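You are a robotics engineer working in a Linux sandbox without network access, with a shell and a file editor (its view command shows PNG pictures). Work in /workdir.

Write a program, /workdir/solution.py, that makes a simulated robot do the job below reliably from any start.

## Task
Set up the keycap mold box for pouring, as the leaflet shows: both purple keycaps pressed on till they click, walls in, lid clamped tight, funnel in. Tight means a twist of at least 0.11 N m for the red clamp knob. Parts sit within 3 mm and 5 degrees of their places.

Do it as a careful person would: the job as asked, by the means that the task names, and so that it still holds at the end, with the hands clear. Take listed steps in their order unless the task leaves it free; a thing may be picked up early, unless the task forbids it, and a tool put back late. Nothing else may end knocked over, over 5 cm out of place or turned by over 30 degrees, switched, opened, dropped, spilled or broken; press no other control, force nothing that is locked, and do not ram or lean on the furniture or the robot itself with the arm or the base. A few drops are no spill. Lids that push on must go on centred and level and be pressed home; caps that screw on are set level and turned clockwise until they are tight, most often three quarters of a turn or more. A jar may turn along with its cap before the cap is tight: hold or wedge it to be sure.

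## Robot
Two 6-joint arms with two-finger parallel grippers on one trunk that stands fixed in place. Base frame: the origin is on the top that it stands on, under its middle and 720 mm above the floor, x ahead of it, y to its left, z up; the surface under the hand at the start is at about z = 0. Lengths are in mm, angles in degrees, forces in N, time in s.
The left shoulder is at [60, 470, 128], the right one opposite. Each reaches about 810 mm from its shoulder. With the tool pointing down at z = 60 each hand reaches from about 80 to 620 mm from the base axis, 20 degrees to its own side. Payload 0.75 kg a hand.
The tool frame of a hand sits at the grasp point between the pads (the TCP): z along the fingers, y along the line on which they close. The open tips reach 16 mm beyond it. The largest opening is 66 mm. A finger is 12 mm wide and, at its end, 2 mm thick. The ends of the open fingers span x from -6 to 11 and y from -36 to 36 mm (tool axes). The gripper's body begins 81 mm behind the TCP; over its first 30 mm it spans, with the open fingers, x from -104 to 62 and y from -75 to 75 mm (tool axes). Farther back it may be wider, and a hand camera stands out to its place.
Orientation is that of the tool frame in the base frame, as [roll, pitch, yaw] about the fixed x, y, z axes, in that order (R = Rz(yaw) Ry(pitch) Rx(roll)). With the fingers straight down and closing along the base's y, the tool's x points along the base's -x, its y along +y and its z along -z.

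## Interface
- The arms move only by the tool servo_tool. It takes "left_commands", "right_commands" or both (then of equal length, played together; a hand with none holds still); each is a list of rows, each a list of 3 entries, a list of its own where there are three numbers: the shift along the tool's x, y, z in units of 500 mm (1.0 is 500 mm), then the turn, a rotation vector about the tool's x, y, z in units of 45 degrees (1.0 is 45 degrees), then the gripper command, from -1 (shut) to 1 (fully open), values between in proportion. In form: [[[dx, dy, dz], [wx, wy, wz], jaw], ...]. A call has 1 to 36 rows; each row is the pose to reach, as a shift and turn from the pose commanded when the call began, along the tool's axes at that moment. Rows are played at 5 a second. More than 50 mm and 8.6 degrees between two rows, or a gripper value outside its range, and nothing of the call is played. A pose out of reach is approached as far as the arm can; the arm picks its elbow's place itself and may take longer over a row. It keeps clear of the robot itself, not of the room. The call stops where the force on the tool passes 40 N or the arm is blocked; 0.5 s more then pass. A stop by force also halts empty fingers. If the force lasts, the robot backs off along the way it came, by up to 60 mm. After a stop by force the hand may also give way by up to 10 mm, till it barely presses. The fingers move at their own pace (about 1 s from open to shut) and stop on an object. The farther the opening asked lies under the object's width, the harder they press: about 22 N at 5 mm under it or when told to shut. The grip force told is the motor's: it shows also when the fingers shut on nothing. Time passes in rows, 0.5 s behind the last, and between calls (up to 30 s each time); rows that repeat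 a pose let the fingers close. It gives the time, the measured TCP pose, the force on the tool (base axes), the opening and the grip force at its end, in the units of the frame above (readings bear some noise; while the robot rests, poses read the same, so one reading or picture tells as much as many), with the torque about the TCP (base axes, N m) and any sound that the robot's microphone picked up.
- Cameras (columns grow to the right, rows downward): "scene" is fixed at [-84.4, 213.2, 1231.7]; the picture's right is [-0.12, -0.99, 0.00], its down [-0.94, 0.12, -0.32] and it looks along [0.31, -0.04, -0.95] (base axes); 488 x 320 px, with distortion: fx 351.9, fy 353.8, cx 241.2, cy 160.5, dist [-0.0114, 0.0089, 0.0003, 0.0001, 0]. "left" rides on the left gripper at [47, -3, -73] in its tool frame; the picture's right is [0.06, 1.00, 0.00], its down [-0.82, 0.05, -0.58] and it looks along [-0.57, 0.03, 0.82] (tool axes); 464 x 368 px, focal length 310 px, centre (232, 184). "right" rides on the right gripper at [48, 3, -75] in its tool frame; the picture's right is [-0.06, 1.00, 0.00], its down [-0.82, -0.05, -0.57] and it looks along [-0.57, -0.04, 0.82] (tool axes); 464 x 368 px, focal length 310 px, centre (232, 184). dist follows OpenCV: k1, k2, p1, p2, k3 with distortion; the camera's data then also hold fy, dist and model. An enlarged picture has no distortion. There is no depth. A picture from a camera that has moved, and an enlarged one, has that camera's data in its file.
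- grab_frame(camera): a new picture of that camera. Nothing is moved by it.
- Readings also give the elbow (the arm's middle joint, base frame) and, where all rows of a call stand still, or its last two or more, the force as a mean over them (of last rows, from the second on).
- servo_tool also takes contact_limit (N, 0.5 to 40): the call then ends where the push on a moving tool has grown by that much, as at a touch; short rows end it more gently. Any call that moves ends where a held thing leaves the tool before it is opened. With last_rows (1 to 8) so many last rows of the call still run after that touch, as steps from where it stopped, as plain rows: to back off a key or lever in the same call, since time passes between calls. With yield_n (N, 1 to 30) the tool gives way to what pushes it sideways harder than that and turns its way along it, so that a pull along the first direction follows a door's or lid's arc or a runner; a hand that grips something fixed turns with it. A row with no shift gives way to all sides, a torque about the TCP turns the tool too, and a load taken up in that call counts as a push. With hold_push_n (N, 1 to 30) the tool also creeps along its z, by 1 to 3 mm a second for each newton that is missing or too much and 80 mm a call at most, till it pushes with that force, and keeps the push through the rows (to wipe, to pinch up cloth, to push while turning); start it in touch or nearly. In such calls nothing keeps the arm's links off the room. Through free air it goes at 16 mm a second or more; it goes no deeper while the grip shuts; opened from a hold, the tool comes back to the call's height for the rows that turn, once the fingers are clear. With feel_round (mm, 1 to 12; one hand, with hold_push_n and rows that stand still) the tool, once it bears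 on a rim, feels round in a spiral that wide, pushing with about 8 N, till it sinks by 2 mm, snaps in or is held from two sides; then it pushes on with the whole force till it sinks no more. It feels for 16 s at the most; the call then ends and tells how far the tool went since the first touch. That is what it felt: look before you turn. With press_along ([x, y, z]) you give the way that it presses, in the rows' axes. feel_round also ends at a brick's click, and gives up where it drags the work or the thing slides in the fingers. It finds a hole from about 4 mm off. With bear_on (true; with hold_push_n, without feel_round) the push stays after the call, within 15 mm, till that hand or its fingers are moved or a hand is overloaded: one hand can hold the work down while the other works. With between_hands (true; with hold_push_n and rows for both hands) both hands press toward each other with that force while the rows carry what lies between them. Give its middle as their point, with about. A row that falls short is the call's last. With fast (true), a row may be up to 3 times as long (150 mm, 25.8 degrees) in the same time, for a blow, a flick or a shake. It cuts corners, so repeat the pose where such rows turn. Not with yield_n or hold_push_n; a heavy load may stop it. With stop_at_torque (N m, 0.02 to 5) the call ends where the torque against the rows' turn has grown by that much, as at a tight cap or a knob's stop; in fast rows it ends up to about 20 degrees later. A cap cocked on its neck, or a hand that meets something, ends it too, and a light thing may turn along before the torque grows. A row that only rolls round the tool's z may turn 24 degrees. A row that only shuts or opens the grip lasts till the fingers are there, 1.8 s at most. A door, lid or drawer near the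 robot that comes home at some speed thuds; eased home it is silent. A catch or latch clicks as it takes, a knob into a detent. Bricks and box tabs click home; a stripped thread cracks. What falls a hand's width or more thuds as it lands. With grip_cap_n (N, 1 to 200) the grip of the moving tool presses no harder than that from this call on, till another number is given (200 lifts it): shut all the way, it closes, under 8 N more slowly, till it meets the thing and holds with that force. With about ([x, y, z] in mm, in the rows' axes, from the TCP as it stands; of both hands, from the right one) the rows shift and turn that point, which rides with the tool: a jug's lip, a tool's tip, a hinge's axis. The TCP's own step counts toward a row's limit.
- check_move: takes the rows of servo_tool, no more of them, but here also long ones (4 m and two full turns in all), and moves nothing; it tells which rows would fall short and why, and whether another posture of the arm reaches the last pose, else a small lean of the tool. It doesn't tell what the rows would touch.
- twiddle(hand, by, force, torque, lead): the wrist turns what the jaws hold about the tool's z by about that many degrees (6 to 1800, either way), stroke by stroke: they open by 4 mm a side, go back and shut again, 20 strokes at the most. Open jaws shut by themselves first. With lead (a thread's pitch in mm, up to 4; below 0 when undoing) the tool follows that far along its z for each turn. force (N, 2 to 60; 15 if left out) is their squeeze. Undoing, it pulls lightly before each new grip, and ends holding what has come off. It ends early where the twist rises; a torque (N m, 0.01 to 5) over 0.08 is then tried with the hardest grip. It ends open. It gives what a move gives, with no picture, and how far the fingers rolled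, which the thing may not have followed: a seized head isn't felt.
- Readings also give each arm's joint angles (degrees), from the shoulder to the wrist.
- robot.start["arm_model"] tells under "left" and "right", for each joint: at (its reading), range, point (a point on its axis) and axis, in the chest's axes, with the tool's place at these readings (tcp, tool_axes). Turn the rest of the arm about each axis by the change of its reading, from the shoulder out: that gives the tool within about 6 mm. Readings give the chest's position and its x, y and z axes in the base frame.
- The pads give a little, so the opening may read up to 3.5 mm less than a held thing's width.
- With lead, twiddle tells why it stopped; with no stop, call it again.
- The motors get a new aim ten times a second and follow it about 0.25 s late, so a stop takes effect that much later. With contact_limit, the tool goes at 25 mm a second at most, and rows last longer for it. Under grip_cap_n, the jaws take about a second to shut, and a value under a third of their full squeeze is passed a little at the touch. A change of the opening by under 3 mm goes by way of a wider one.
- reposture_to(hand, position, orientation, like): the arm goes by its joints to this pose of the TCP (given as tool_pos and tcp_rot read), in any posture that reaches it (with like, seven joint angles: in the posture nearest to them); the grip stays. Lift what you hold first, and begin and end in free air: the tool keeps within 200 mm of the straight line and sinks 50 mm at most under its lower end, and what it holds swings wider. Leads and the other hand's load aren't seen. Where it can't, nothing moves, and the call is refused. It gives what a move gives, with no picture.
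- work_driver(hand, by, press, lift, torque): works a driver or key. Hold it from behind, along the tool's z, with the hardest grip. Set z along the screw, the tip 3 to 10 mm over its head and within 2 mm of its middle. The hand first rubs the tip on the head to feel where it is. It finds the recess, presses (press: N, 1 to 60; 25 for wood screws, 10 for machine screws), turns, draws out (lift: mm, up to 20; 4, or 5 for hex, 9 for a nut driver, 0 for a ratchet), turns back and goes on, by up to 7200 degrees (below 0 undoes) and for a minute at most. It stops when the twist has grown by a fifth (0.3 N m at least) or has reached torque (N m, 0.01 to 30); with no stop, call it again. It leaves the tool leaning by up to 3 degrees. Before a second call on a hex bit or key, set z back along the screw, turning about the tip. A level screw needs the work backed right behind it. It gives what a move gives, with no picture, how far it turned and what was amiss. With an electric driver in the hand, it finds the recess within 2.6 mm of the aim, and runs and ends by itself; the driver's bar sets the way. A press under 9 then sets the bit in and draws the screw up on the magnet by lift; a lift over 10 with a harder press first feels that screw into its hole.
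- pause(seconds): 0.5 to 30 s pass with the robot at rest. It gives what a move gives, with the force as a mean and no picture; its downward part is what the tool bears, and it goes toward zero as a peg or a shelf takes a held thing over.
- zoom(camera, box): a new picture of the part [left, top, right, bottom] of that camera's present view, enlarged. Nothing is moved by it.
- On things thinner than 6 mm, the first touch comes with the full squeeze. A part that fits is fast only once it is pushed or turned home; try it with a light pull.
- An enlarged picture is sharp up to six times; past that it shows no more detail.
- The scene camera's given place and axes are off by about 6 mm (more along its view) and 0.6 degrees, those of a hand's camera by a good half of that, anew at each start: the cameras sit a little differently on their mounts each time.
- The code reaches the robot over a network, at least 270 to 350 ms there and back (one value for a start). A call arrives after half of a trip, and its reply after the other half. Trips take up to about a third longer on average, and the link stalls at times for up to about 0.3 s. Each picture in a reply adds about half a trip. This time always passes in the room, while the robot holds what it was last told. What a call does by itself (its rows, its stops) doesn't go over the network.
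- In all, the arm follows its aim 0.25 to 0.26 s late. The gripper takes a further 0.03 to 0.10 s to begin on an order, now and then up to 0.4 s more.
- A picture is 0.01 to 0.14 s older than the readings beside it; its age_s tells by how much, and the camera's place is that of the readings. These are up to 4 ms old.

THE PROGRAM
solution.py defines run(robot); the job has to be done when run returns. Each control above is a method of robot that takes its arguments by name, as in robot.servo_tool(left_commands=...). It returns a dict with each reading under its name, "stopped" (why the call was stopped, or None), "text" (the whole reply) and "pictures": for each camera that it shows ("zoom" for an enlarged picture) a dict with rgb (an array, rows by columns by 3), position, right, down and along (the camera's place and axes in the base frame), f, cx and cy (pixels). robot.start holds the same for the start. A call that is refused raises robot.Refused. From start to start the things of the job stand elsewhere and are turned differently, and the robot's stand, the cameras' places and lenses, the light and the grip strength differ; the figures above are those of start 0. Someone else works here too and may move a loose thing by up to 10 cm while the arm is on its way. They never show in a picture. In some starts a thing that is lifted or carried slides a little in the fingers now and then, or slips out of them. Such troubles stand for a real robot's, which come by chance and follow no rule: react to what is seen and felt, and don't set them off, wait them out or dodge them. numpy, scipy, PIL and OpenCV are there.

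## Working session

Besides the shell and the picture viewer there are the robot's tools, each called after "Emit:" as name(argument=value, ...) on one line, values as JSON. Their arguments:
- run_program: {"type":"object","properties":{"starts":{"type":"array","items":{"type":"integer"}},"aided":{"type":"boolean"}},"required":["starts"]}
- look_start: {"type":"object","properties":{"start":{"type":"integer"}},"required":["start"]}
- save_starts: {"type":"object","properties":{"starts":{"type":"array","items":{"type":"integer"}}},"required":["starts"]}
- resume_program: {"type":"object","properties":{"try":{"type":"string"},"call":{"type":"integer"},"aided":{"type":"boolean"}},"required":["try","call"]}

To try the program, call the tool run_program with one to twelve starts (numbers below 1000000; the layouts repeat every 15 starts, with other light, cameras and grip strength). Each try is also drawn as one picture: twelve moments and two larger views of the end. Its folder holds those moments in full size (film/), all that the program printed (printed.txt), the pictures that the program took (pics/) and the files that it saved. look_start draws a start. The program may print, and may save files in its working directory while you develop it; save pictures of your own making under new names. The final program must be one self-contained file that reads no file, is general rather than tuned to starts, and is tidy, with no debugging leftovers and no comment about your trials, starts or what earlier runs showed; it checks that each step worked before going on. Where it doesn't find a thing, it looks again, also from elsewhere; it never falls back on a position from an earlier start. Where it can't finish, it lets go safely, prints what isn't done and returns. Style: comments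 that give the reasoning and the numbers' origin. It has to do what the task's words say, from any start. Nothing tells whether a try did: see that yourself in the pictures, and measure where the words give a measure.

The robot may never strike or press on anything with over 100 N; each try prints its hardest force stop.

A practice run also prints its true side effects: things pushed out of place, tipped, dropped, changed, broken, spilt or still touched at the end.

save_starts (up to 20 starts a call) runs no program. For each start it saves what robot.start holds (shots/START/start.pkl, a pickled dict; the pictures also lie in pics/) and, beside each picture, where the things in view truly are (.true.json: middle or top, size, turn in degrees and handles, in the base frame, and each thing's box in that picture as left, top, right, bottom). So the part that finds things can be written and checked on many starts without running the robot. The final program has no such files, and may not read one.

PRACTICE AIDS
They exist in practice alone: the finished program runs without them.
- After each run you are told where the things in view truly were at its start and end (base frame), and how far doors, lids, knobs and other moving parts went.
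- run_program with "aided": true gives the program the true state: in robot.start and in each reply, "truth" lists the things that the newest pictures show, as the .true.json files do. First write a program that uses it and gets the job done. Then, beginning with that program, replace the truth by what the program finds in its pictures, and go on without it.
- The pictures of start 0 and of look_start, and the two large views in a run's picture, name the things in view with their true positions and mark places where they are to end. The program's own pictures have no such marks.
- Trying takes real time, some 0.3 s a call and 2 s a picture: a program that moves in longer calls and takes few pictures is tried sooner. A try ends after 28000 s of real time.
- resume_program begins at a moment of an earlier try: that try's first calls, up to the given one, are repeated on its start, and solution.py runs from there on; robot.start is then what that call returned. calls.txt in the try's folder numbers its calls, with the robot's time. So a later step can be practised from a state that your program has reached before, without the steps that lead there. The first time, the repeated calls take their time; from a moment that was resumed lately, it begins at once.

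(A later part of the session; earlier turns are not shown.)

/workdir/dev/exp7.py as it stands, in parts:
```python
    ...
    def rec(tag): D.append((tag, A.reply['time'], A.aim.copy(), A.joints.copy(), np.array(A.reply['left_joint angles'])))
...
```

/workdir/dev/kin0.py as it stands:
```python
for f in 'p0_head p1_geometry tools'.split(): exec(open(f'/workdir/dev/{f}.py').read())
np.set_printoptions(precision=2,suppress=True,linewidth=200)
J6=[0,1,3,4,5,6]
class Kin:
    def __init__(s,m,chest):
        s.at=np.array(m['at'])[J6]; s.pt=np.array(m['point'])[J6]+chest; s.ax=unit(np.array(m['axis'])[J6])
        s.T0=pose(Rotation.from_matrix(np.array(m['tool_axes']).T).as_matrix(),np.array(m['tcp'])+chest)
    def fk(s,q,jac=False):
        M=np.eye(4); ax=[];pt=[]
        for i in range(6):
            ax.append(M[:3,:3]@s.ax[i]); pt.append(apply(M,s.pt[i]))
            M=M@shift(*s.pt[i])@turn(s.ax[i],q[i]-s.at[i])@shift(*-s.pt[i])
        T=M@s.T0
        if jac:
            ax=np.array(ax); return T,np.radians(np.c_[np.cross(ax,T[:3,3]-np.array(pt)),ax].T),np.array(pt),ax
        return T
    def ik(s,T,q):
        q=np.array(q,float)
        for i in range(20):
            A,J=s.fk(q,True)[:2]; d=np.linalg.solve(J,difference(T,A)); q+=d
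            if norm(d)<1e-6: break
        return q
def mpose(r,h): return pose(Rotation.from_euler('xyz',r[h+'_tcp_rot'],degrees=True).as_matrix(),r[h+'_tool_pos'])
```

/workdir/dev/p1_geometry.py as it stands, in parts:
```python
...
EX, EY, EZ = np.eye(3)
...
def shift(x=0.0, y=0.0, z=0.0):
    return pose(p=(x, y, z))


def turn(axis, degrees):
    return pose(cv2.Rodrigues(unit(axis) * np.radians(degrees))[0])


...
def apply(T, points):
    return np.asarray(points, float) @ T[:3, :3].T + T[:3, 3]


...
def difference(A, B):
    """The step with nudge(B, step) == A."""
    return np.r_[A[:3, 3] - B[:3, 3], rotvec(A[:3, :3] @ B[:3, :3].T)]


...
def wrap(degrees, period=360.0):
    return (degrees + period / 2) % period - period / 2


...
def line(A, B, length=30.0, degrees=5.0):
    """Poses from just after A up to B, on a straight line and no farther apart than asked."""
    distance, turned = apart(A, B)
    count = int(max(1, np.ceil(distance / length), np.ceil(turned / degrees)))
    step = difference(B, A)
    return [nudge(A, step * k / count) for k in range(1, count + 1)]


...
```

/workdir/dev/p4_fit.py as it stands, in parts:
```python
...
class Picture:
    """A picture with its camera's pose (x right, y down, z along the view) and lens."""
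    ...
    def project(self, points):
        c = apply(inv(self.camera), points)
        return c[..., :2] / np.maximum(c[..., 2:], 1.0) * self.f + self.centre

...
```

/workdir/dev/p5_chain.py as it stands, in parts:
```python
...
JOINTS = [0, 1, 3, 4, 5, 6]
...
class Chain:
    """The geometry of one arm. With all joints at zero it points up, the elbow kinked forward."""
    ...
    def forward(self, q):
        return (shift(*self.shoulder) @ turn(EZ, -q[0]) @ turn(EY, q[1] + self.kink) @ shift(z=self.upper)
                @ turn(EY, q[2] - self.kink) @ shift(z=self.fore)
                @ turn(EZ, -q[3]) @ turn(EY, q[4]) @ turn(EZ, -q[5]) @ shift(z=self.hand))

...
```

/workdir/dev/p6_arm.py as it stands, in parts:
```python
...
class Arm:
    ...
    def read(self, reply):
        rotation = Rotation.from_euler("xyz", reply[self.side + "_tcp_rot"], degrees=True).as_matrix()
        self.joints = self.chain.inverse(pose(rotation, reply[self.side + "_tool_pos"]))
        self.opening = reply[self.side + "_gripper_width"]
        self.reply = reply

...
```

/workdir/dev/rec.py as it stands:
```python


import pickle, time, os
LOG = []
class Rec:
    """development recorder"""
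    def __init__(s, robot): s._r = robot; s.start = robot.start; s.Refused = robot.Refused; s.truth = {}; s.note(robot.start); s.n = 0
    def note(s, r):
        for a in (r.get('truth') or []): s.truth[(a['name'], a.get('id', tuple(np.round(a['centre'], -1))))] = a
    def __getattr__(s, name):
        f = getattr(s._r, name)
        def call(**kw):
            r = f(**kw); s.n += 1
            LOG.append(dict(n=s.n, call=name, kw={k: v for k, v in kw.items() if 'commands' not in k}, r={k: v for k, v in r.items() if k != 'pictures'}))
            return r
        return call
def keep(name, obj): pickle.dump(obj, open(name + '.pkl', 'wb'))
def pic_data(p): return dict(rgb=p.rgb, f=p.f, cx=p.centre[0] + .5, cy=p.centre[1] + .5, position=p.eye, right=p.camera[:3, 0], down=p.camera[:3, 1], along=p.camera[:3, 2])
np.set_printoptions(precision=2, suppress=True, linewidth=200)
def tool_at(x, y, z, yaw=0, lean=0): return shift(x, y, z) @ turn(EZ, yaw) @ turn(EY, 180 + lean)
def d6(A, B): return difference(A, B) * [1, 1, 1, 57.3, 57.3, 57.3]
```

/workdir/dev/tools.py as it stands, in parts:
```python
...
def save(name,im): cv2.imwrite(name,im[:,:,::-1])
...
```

```bash
cd /workdir; cat > dev/a9.py <<'E'
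import pickle,numpy as np,sys
np.set_printoptions(precision=2,suppress=True,linewidth=200,formatter={'float':lambda v:'%5.2f'%v})
for r in ('012_start1','012_start8'):
    D=pickle.load(open(f'runs/{r}/D.pkl','rb'))
    if r.endswith('1'):
      for a,b in list(zip(D,D[1:]))[:34]: print('%5s'%b[0],'daim',b[2]-a[2],'dq',b[3]-a[3],'lag',b[2]-b[3])
    for t in('d1','d1h','d2','d2h','d3','d3h'):
        X=np.array([d[2]-d[3] for d in D if d[0]==t]); print(r,t,X.mean(0),X.std(0))
E
python3 dev/a9.py
```

```text
 step daim [-0.50 -0.95  0.76  0.09 -0.63 -0.08] dq [-0.45 -0.03  0.81  0.03 -0.43 -0.05] lag [-0.12 -1.09 -0.20 -0.20 -0.21 -0.08]
 hold daim [ 0.00  0.00  0.00  0.00  0.00  0.00] dq [-0.00 -0.02  0.07 -0.00 -0.05 -0.00] lag [-0.12 -1.07 -0.27 -0.20 -0.16 -0.07]
hold2 daim [ 0.00  0.00  0.00  0.00  0.00  0.00] dq [-0.01  0.05 -0.05 -0.01  0.14 -0.01] lag [-0.11 -1.12 -0.22 -0.18 -0.29 -0.06]
 step daim [ 0.47 -0.28 -0.17 -0.51  0.46  0.10] dq [ 0.13  0.00  0.00 -0.39  0.31 -0.03] lag [ 0.23 -1.40 -0.39 -0.30 -0.14  0.07]
 hold daim [ 0.00  0.00  0.00  0.00  0.00  0.00] dq [ 0.00  0.02 -0.07  0.00  0.05  0.00] lag [ 0.23 -1.42 -0.32 -0.30 -0.19  0.07]
 step daim [-0.06  1.54  0.01  0.91 -0.17  0.16] dq [ 0.05  0.67  0.12  0.43 -0.10  0.00] lag [ 0.11 -0.55 -0.43  0.18 -0.26  0.22]
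 hold daim [ 0.00  0.00  0.00  0.00  0.00  0.00] dq [-0.03 -0.03  0.05  0.08 -0.08 -0.03] lag [ 0.14 -0.52 -0.48  0.11 -0.18  0.25]
 step daim [ 0.32 -1.06 -1.86  0.02  0.02 -0.40] dq [ 0.33  0.07 -1.33  0.09 -0.23  0.04] lag [ 0.13 -1.65 -1.00  0.04  0.07 -0.19]
 hold daim [ 0.00  0.00  0.00  0.00  0.00  0.00] dq [ 0.03 -0.00 -0.10 -0.06  0.02  0.03] lag [ 0.10 -1.65 -0.91  0.10  0.05 -0.22]
hold2 daim [ 0.00  0.00  0.00  0.00  0.00  0.00] dq [ 0.00 -0.12 -0.01  0.09 -0.08 -0.01] lag [ 0.10 -1.53 -0.90  0.01  0.13 -0.21]
 step daim [ 0.23  1.05  1.18 -0.22 -0.42  0.47] dq [ 0.26  0.01  0.53 -0.16 -0.42  0.27] lag [ 0.07 -0.49 -0.25 -0.05  0.13 -0.02]
 hold daim [ 0.00  0.00  0.00  0.00  0.00  0.00] dq [-0.00 -0.01  0.08  0.00 -0.07 -0.00] lag [ 0.08 -0.47 -0.33 -0.05  0.20 -0.01]
 step daim [-0.62 -1.78  0.48  0.17  0.28 -0.09] dq [-0.34 -0.11  0.12 -0.03  0.26  0.06] lag [-0.21 -2.15  0.02  0.15  0.21 -0.17]
 hold daim [ 0.00  0.00  0.00  0.00  0.00  0.00] dq [-0.03  0.04 -0.08  0.06  0.12 -0.03] lag [-0.18 -2.18  0.11  0.08  0.09 -0.13]
 step daim [-0.09  2.34  0.16 -0.77  0.97  0.03] dq [-0.03  0.76  0.04 -0.47  1.00 -0.01] lag [-0.24 -0.60  0.22 -0.22  0.06 -0.09]
 hold daim [ 0.00  0.00  0.00  0.00  0.00  0.00] dq [-0.03  0.01  0.12  0.06 -0.05 -0.03] lag [-0.21 -0.61  0.10 -0.28  0.11 -0.06]
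hold2 daim [ 0.00  0.00  0.00  0.00  0.00  0.00] dq [-0.02  0.01  0.15 -0.01 -0.01 -0.02] lag [-0.19 -0.62 -0.05 -0.27  0.13 -0.04]
 step daim [ 0.46  0.28 -0.74  0.58  0.08 -0.67] dq [ 0.24  0.18 -0.10  0.17  0.16 -0.48] lag [ 0.02 -0.51 -0.69  0.15  0.04 -0.23]
 hold daim [ 0.00  0.00  0.00  0.00  0.00  0.00] dq [ 0.03 -0.02  0.03 -0.07 -0.09 -0.06] lag [-0.01 -0.49 -0.72  0.21  0.13 -0.17]
 step daim [ 0.20 -1.53  0.13 -0.66 -0.28  0.23] dq [ 0.10  0.00 -0.14 -0.32 -0.11  0.23] lag [ 0.09 -2.02 -0.45 -0.13 -0.04 -0.18]
 hold daim [ 0.00  0.00  0.00  0.00  0.00  0.00] dq [-0.01 -0.12  0.15  0.01 -0.17 -0.00] lag [ 0.10 -1.90 -0.60 -0.14  0.12 -0.17]
 step daim [ 0.03 -0.43  0.21  0.27 -0.13 -0.11] dq [ 0.08 -0.15 -0.09 -0.05  0.03 -0.11] lag [ 0.04 -2.18 -0.30  0.18 -0.03 -0.18]
 hold daim [ 0.00  0.00  0.00  0.00  0.00  0.00] dq [ 0.00 -0.01 -0.04  0.00  0.05 -0.00] lag [ 0.04 -2.17 -0.25  0.18 -0.09 -0.18]
hold2 daim [ 0.00  0.00  0.00  0.00  0.00  0.00] dq [-0.00 -0.19  0.16  0.01 -0.12 -0.10] lag [ 0.04 -1.98 -0.41  0.17  0.03 -0.08]
 step daim [-0.83  1.70  0.48  0.18  0.48  0.01] dq [-0.82  0.06  0.08  0.36  0.33 -0.37] lag [ 0.04 -0.35 -0.01 -0.01  0.18  0.30]
 hold daim [ 0.00  0.00  0.00  0.00  0.00  0.00] dq [ 0.03 -0.02  0.09 -0.02  0.07  0.03] lag [ 0.01 -0.33 -0.11  0.00  0.12  0.27]
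 step daim [ 0.80 -2.08  0.53  0.06 -0.49  0.92] dq [ 0.58 -0.16  0.31  0.12 -0.22  1.07] lag [ 0.23 -2.25  0.12 -0.06 -0.16  0.12]
 hold daim [ 0.00  0.00  0.00  0.00  0.00  0.00] dq [ 0.02 -0.24  0.29 -0.05 -0.27  0.13] lag [ 0.21 -2.00 -0.18 -0.01  0.11 -0.01]
 step daim [-0.08  2.24 -2.29 -0.27 -0.81 -0.93] dq [ 0.01  0.85 -2.00 -0.36 -0.38 -0.73] lag [ 0.13 -0.62 -0.47  0.08 -0.32 -0.20]
 hold daim [ 0.00  0.00  0.00  0.00  0.00  0.00] dq [ 0.00  0.07 -0.16  0.00  0.09  0.00] lag [ 0.13 -0.69 -0.32  0.08 -0.41 -0.21]
hold2 daim [ 0.00  0.00  0.00  0.00  0.00  0.00] dq [ 0.01 -0.01  0.01  0.02 -0.14  0.01] lag [ 0.11 -0.68 -0.32  0.06 -0.27 -0.22]
 step daim [-0.69  0.25  0.18 -0.08  0.64  0.79] dq [-0.62  0.05 -0.01 -0.01  0.10  0.08] lag [ 0.05 -0.49 -0.13 -0.00  0.27  0.49]
 hold daim [ 0.00  0.00  0.00  0.00  0.00  0.00] dq [ 0.01 -0.03  0.08  0.00 -0.06  0.01] lag [ 0.04 -0.46 -0.21 -0.00  0.33  0.49]
 step daim [ 0.90 -0.54  0.22  0.27  0.33 -0.96] dq [ 0.80 -0.05  0.32  0.09  0.17 -0.52] lag [ 0.15 -0.96 -0.31  0.18  0.49  0.05]
012_start1 d1 [ 0.04 -1.31 -0.31 -0.02 -0.06  0.08] [ 0.08  0.36  0.16  0.08  0.13  0.19]
012_start1 d1h [ 0.02 -1.22 -0.21 -0.01 -0.09 -0.03] [ 0.05  0.25  0.15  0.04  0.11  0.23]
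012_start1 d2 [ 0.07 -1.24 -0.47 -0.05  0.04  0.14] [ 0.08  0.14  0.17  0.04  0.12  0.17]
012_start1 d2h [ 0.09 -1.23 -0.34 -0.04 -0.04  0.17] [ 0.08  0.13  0.03  0.05  0.05  0.21]
012_start1 d3 [ 0.02 -1.29 -0.49  0.06  0.04  0.00] [ 0.06  0.10  0.24  0.05  0.19  0.12]
012_start1 d3h [ 0.06 -1.23 -0.43  0.06  0.02  0.02] [ 0.05  0.15  0.37  0.04  0.28  0.08]
012_start8 d1 [ 0.04 -0.68 -0.38 -0.08 -0.01  0.09] [ 0.07  0.18  0.13  0.08  0.10  0.12]
012_start8 d1h [ 0.07 -0.68 -0.39 -0.07  0.01  0.09] [ 0.04  0.09  0.09  0.06  0.10  0.16]
012_start8 d2 [ 0.09 -0.72 -0.35 -0.19 -0.01  0.20] [ 0.08  0.10  0.09  0.06  0.11  0.16]
012_start8 d2h [ 0.13 -0.71 -0.35 -0.15 -0.03  0.18] [ 0.08  0.11  0.07  0.06  0.05  0.16]
012_start8 d3 [ 0.06 -0.68 -0.42 -0.09 -0.02  0.11] [ 0.12  0.08  0.08  0.08  0.13  0.19]
012_start8 d3h [-0.02 -0.68 -0.39 -0.03 -0.06 -0.05] [ 0.10  0.08  0.05  0.07  0.06  0.10]
```

```bash
cd /workdir; cat > dev/a9.py <<'E'
exec(open('/workdir/dev/kin0.py').read()); exec(open('/workdir/dev/p5_chain.py').read())
np.set_printoptions(precision=2,suppress=True,linewidth=200,formatter={'float':lambda v:'%5.2f'%v})
s=pickle.load(open('shots/1/start.pkl','rb')); C=Chain(s['arm_model']['left'],s['chest position'])
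for r in ('012_start1','012_start8'):
    D=pickle.load(open(f'runs/{r}/D.pkl','rb'))
    def err(d):
        e=difference(C.forward(d[3]),C.forward(d[2])); R=turn(EZ,d[3][0])[:3,:3]; return np.r_[R@e[:3],np.degrees(R@e[3:])]
    print('joint reading - ik',np.std([d[4][JOINTS]-d[3] for d in D],0))
    for t in('step','hold','d1','d1h','d2','d2h','d3','d3h'):
        X=np.array([err(d) for d in D if d[0]==t]); Y=np.array([d[2]-d[4][JOINTS] for d in D if d[0]==t]); print(r,'%4s'%t,X.mean(0),X.std(0),Y.std(0))
    for t in('hold','hold2','d1h','d2h'):
        X=np.array([err(b)-err(a) for a,b in zip(D,D[1:]) if b[0]==t]); print('drift',t,np.sqrt((X**2).mean(0)))
E
python3 dev/a9.py; python3 -c "
import json;print(json.load(open('/workdir/runs/009_start4/pics/'+sorted(__import__('os').listdir('/workdir/runs/009_start4/pics'))[8])))
import pickle;L=pickle.load(open('/workdir/runs/009_start4/log.pkl','rb'));p=[l for l in L if 'pic' in l][3]['pic'];print({k:v for k,v in p.items() if k!='rgb'})"
```

```text
joint reading - ik [ 0.03  0.05  0.07  0.04  0.07  0.04]
012_start1 step [-1.49  0.31 -13.27 -0.00  1.66 -0.02] [ 1.66  1.37  6.74  0.17  0.93  0.25] [ 0.14  0.72  0.39  0.17  0.22  0.23]
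012_start1 hold [-1.50  0.29 -13.17 -0.00  1.64 -0.02] [ 1.46  1.34  6.46  0.17  0.88  0.25] [ 0.13  0.68  0.33  0.17  0.21  0.22]
012_start1   d1 [-1.50  0.28 -13.12 -0.02  1.68 -0.04] [ 0.44  0.62  2.94  0.08  0.42  0.17] [ 0.07  0.35  0.16  0.06  0.12  0.18]
012_start1  d1h [-1.22  0.15 -11.76 -0.01  1.51  0.06] [ 0.34  0.56  1.81  0.04  0.24  0.23] [ 0.05  0.28  0.19  0.03  0.14  0.25]
012_start1   d2 [-1.90  0.42 -13.32 -0.05  1.68 -0.07] [ 0.41  0.71  1.62  0.04  0.17  0.15] [ 0.08  0.15  0.17  0.05  0.10  0.18]
012_start1  d2h [-1.68  0.65 -12.55 -0.04  1.61 -0.08] [ 0.16  0.71  1.31  0.05  0.16  0.20] [ 0.08  0.12  0.09  0.06  0.06  0.22]
012_start1   d3 [-1.95  0.40 -13.86  0.06  1.75  0.02] [ 0.45  0.49  1.00  0.05  0.08  0.07] [ 0.06  0.09  0.23  0.04  0.19  0.12]
012_start1  d3h [-1.75  0.73 -13.03  0.06  1.64  0.03] [ 0.66  0.27  0.98  0.04  0.06  0.03] [ 0.06  0.14  0.34  0.03  0.23  0.10]
drift hold [ 0.23  0.06  0.35  0.04  0.09  0.03]
drift hold2 [ 0.38  0.18  0.66  0.04  0.14  0.03]
drift d1h [ 0.18  0.08  0.34  0.05  0.08  0.00]
drift d2h [ 0.08  0.06  0.26  0.03  0.04  0.00]
joint reading - ik [ 0.04  0.04  0.04  0.04  0.05  0.05]
012_start8 step [-2.70 -0.66 -6.15 -0.05  1.17  0.02] [ 2.20  1.12  3.64  0.16  0.77  0.29] [ 0.21  0.58  0.39  0.17  0.19  0.16]
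012_start8 hold [-2.70 -0.66 -6.07 -0.05  1.14  0.02] [ 2.01  1.10  3.47  0.15  0.72  0.29] [ 0.21  0.56  0.36  0.17  0.18  0.16]
012_start8   d1 [-2.04 -0.00 -5.74 -0.07  1.07 -0.02] [ 0.51  0.32  1.14  0.08  0.20  0.11] [ 0.06  0.18  0.13  0.07  0.08  0.12]
012_start8  d1h [-2.06  0.20 -5.77 -0.06  1.07  0.01] [ 0.45  0.21  0.86  0.05  0.18  0.11] [ 0.05  0.08  0.10  0.06  0.07  0.13]
012_start8   d2 [-1.93 -0.10 -5.76 -0.18  1.08 -0.05] [ 0.34  0.47  0.40  0.06  0.13  0.12] [ 0.09  0.11  0.09  0.05  0.10  0.17]
012_start8  d2h [-2.03  0.26 -5.70 -0.14  1.09 -0.00] [ 0.21  0.34  0.34  0.05  0.10  0.13] [ 0.05  0.11  0.06  0.03  0.09  0.17]
012_start8   d3 [-2.29  0.06 -5.91 -0.09  1.12 -0.01] [ 0.35  0.54  0.42  0.08  0.10  0.11] [ 0.10  0.08  0.08  0.07  0.13  0.16]
012_start8  d3h [-2.30 -0.20 -5.74 -0.03  1.13  0.05] [ 0.38  0.41  0.22  0.07  0.07  0.01] [ 0.07  0.09  0.08  0.05  0.08  0.09]
drift hold [ 0.21  0.06  0.22  0.03  0.07  0.00]
drift hold2 [ 0.79  0.13  0.52  0.05  0.11  0.11]
drift d1h [ 0.11  0.03  0.19  0.00  0.00  0.00]
drift d2h [ 0.11  0.05  0.18  0.01  0.05  0.00]
{'position': [289.1, 285.5, 152.6], 'right': [0.5935, 0.8047, -0.0163], 'down': [0.5284, -0.3743, 0.762], 'along': [0.6071, -0.4609, -0.6474], 'f': 1308.7, 'cx': 232.0, 'cy': 538.3, 'age_s': 0.104}
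{'position': array([380. , 277.7, 170.3]), 'right': array([ 0.9594, -0.2821, -0.0071]), 'down': array([-0.2277, -0.7887,  0.5711]), 'along': array([-0.1666, -0.5463, -0.8208]), 'f': 1308.7, 'cx': 232.0, 'cy': 538.3, 'age_s': 0.083}
```

```bash
cd /workdir; cat > dev/lib.py <<'E'
import glob
for f in sorted(glob.glob('/workdir/dev/p[0-9]*.py'))+['/workdir/dev/rec.py','/workdir/dev/tools.py']: exec(compile(open(f).read(),f,'exec'))
def mosaic(k):
    d=pickle.load(open(glob.glob(f'/workdir/runs/0*_start{k}/tiles.pkl')[0],'rb')); t=d['tiles']
    m=dict(t[0][0]); m['rgb']=np.vstack([np.hstack([x['rgb'] for x in row]) for row in t]); return m,d
E
python3 - <<'E'
exec(open('/workdir/dev/lib.py').read())
m,d=mosaic(3); print([[(x['rgb'].shape,x['f'],x['cx'],x['cy']) for x in r] for r in d['tiles']])
save('pics/m.png',np.vstack([mosaic(k)[0]['rgb'][100:900] for k in (3,)]))
save('pics/m2.png',np.vstack([np.hstack([cv2.resize(mosaic(k)[0]['rgb'],None,fx=.5,fy=.5,interpolation=cv2.INTER_AREA) for k in ks]) for ks in ((0,2),(4,5),(6,7))]))
E
```

```text
[[((321, 488, 3), 1091.8, 722.3, 479.4), ((321, 488, 3), 1095.7, 235.6, 480.2), ((321, 488, 3), 1092.4, -251.2, 479.6)], [((321, 488, 3), 1092.4, 722.4, 162.0), ((321, 488, 3), 1097.9, 235.6, 161.9), ((321, 488, 3), 1092.9, -251.3, 162.0)], [((321, 488, 3), 1092.4, 722.4, -155.4), ((321, 488, 3), 1096.8, 235.6, -156.3), ((321, 488, 3), 1092.9, -251.3, -155.6)]]
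```

View /workdir/pics/m.png

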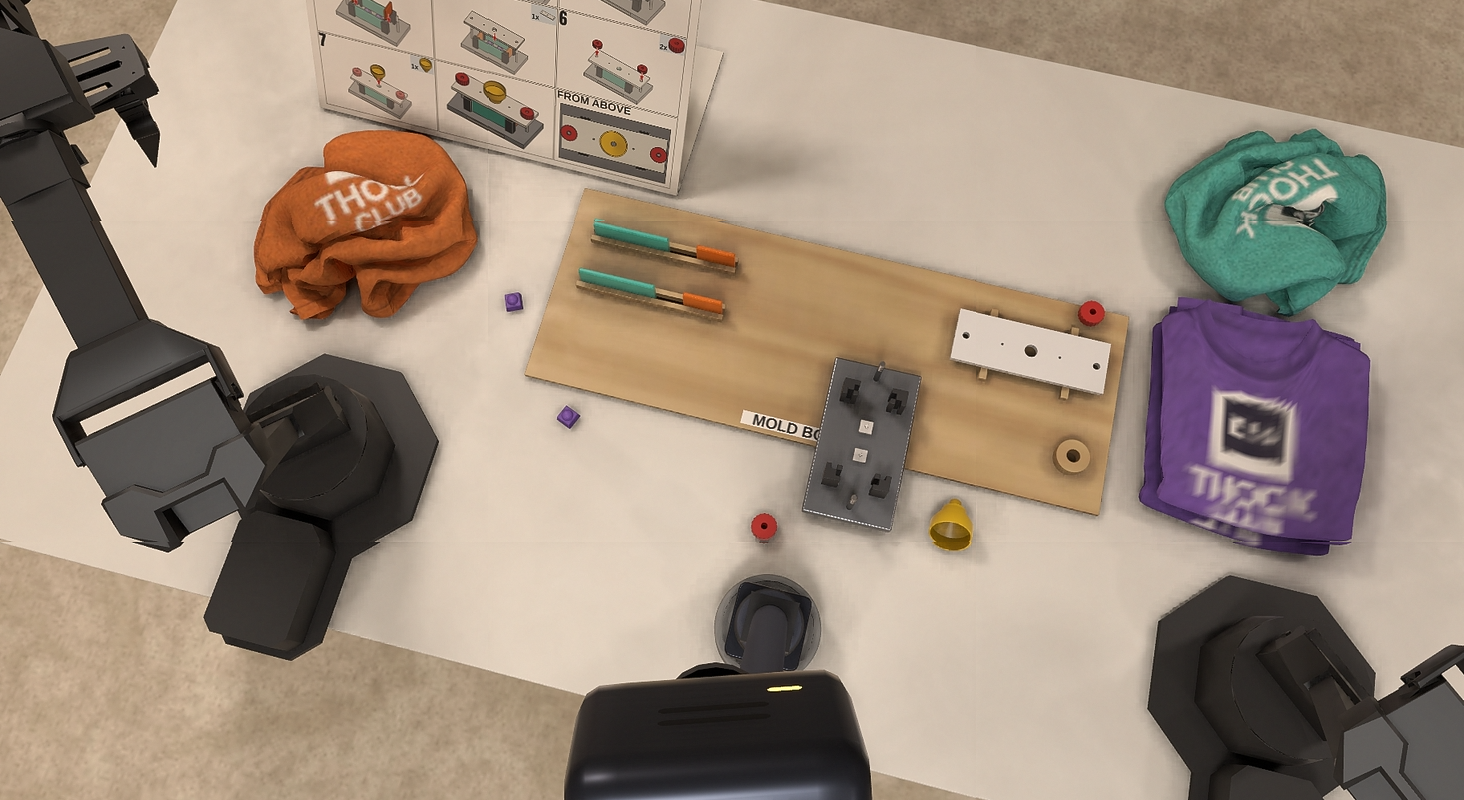

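View /workdir/pics/m2.png

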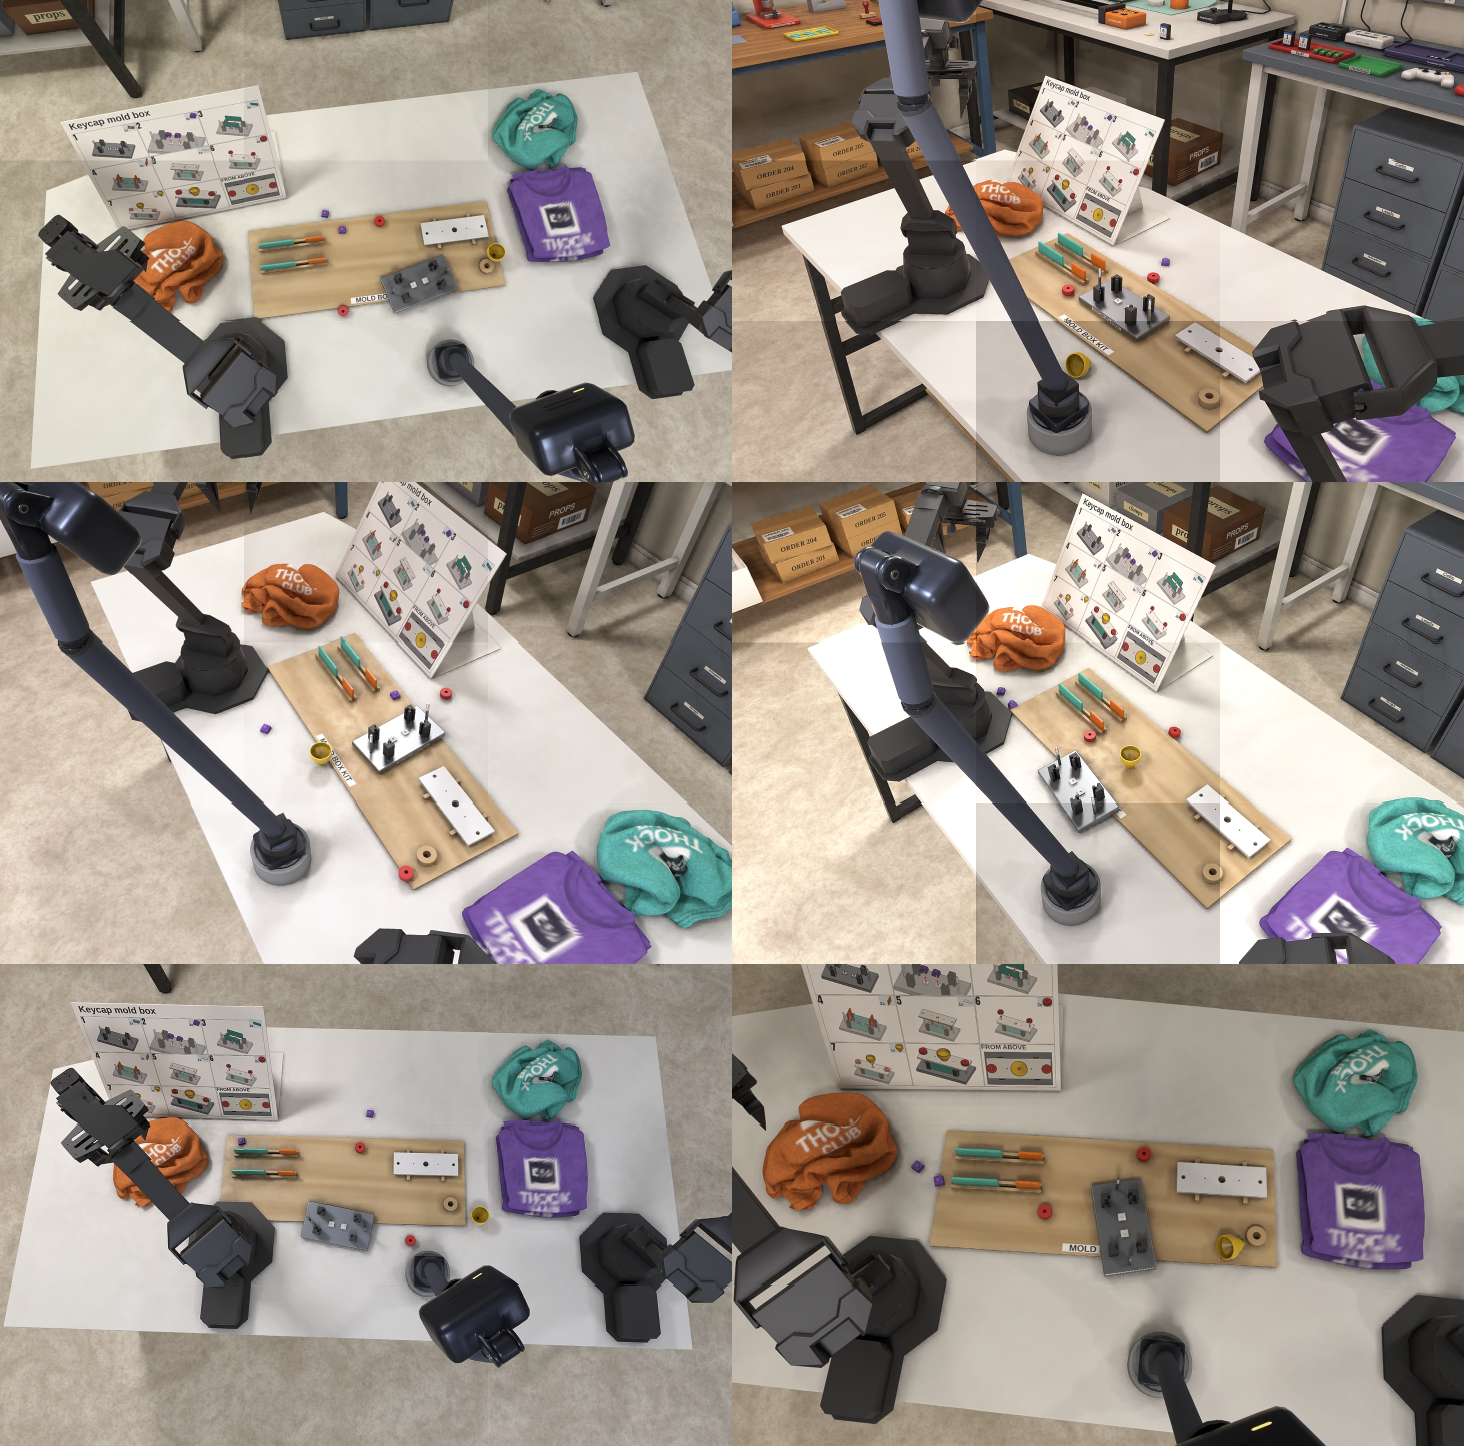

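```bash
cd /workdir; python3 - <<'E'
exec(open('/workdir/dev/lib.py').read())
def truth(d,n): return [a for a in d['truth'] if a['name']==n]
def rect(k,T,xs,ys,s):
    m,d=mosaic(k); P=Picture(m); X,Y=np.meshgrid(np.arange(xs[0],xs[1],1/s),np.arange(ys[1],ys[0],-1/s))
    px=P.project(apply(T,np.stack([X,Y,0*X],-1))).astype(np.float32); im=cv2.remap(P.rgb,px,None,cv2.INTER_CUBIC)
    for x in range(-300,301,50):
        if xs[0]<x<xs[1]: u=int((x-xs[0])*s); cv2.line(im,(u,0),(u,8),(0,0,255)); cv2.putText(im,str(x),(u-10,20),0,.35,(0,0,255))
    for y in range(-300,351,50):
        if ys[0]<y<ys[1]: v=int((ys[1]-y)*s); cv2.line(im,(0,v),(8,v),(0,0,255)); cv2.putText(im,str(y),(10,v+4),0,.35,(0,0,255))
    return im
a=rect(7,shift(279,113,12)@turn(EZ,-87),(-330,330),(-135,135),2)
b=rect(5,shift(540,496,0)@turn(EZ,-87)@shift(0,-96,0)@turn(EX,63),(-240,240),(-30,330),1.375)
c=rect(0,shift(534,548,0)@turn(EZ,-85)@shift(0,-96,0)@turn(EX,63),(-240,240),(-30,330),1.375)
save('pics/r.png',np.vstack([a,np.hstack([b,c])[:,:a.shape[1]]]))
for k in range(8):
    m,d=mosaic(k); rgb=m['rgb'].astype(float); r,g,b=rgb.transpose(2,0,1); mx=rgb.max(2); sat=(mx-rgb.min(2))/(mx+10); hue=np.degrees(np.arctan2(np.sqrt(3)*(g-b),2*r-g-b))%360
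    P=Picture(m); out=[]
    for n,h,tol,s0 in(('purple master keycap',275,40,.25),('red clamp knob',0,15,.4),('yellow pouring funnel',47,12,.6),('long mold wall',168,40,.25),('short mold wall',20,10,.6),('mold box kit board',35,20,.15)):
        t=truth(d,n)
        if not t: out.append('-'); continue
        u,v=P.project(np.array(t[0]['centre'])).astype(int); w=(slice(v-28,v+28),slice(u-28,u+28)); s=(np.abs(wrap(hue[w]-h))<tol)&(sat[w]>s0)
        out.append('%s h%s s%s'%(n[:3],np.percentile(wrap(hue[w][s]-h)+h,[10,50,90]).round().astype(int),(100*np.percentile(sat[w][s],[10,50,90])).astype(int)) if s.any() else '0')
    print(k,*out)
E
```

```text
0 pur h[265 267 269] s[33 42 47] red h[ 2  2 10] s[63 68 69] yel h[44 45 46] s[67 75 87] lon h[157 163 170] s[32 40 48] sho h[22 23 24] s[65 74 78] mol h[35 37 38] s[34 35 38]
1 pur h[275 278 300] s[30 37 43] red h[ 2  3 10] s[60 70 71] yel h[39 41 42] s[65 78 89] lon h[146 154 163] s[29 37 46] sho h[21 21 23] s[65 76 80] -
2 pur h[269 272 277] s[36 43 47] red h[2 3 9] s[54 58 73] yel h[42 43 45] s[63 74 87] lon h[163 166 169] s[38 46 49] sho h[22 23 24] s[69 81 83] mol h[23 30 33] s[16 25 33]
3 pur h[276 278 289] s[32 39 45] red h[2 3 8] s[64 72 74] yel h[40 42 44] s[64 79 87] lon h[152 157 164] s[33 41 48] sho h[21 22 23] s[67 79 83] mol h[31 32 34] s[41 43 45]
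4 pur h[264 266 268] s[36 44 48] red h[1 1 5] s[53 58 60] yel h[42 44 46] s[61 70 83] lon h[162 167 172] s[31 40 47] sho h[21 22 23] s[66 75 77] mol h[30 32 33] s[19 30 32]
5 pur h[265 267 273] s[33 43 48] red h[3 3 9] s[44 47 71] yel h[42 43 46] s[62 75 84] lon h[162 166 169] s[33 45 47] sho h[22 23 24] s[70 79 81] mol h[32 35 44] s[30 39 74]
6 pur h[261 263 265] s[39 45 50] red h[0 1 9] s[58 64 68] yel h[43 45 46] s[71 76 86] lon h[157 165 172] s[30 39 52] sho h[22 22 23] s[63 73 80] -
7 pur h[269 271 278] s[34 42 46] red h[2 3 9] s[63 68 69] yel h[42 46 47] s[64 74 78] lon h[160 163 168] s[36 42 48] sho h[22 22 23] s[68 79 82] mol h[32 34 35] s[20 36 39]
```

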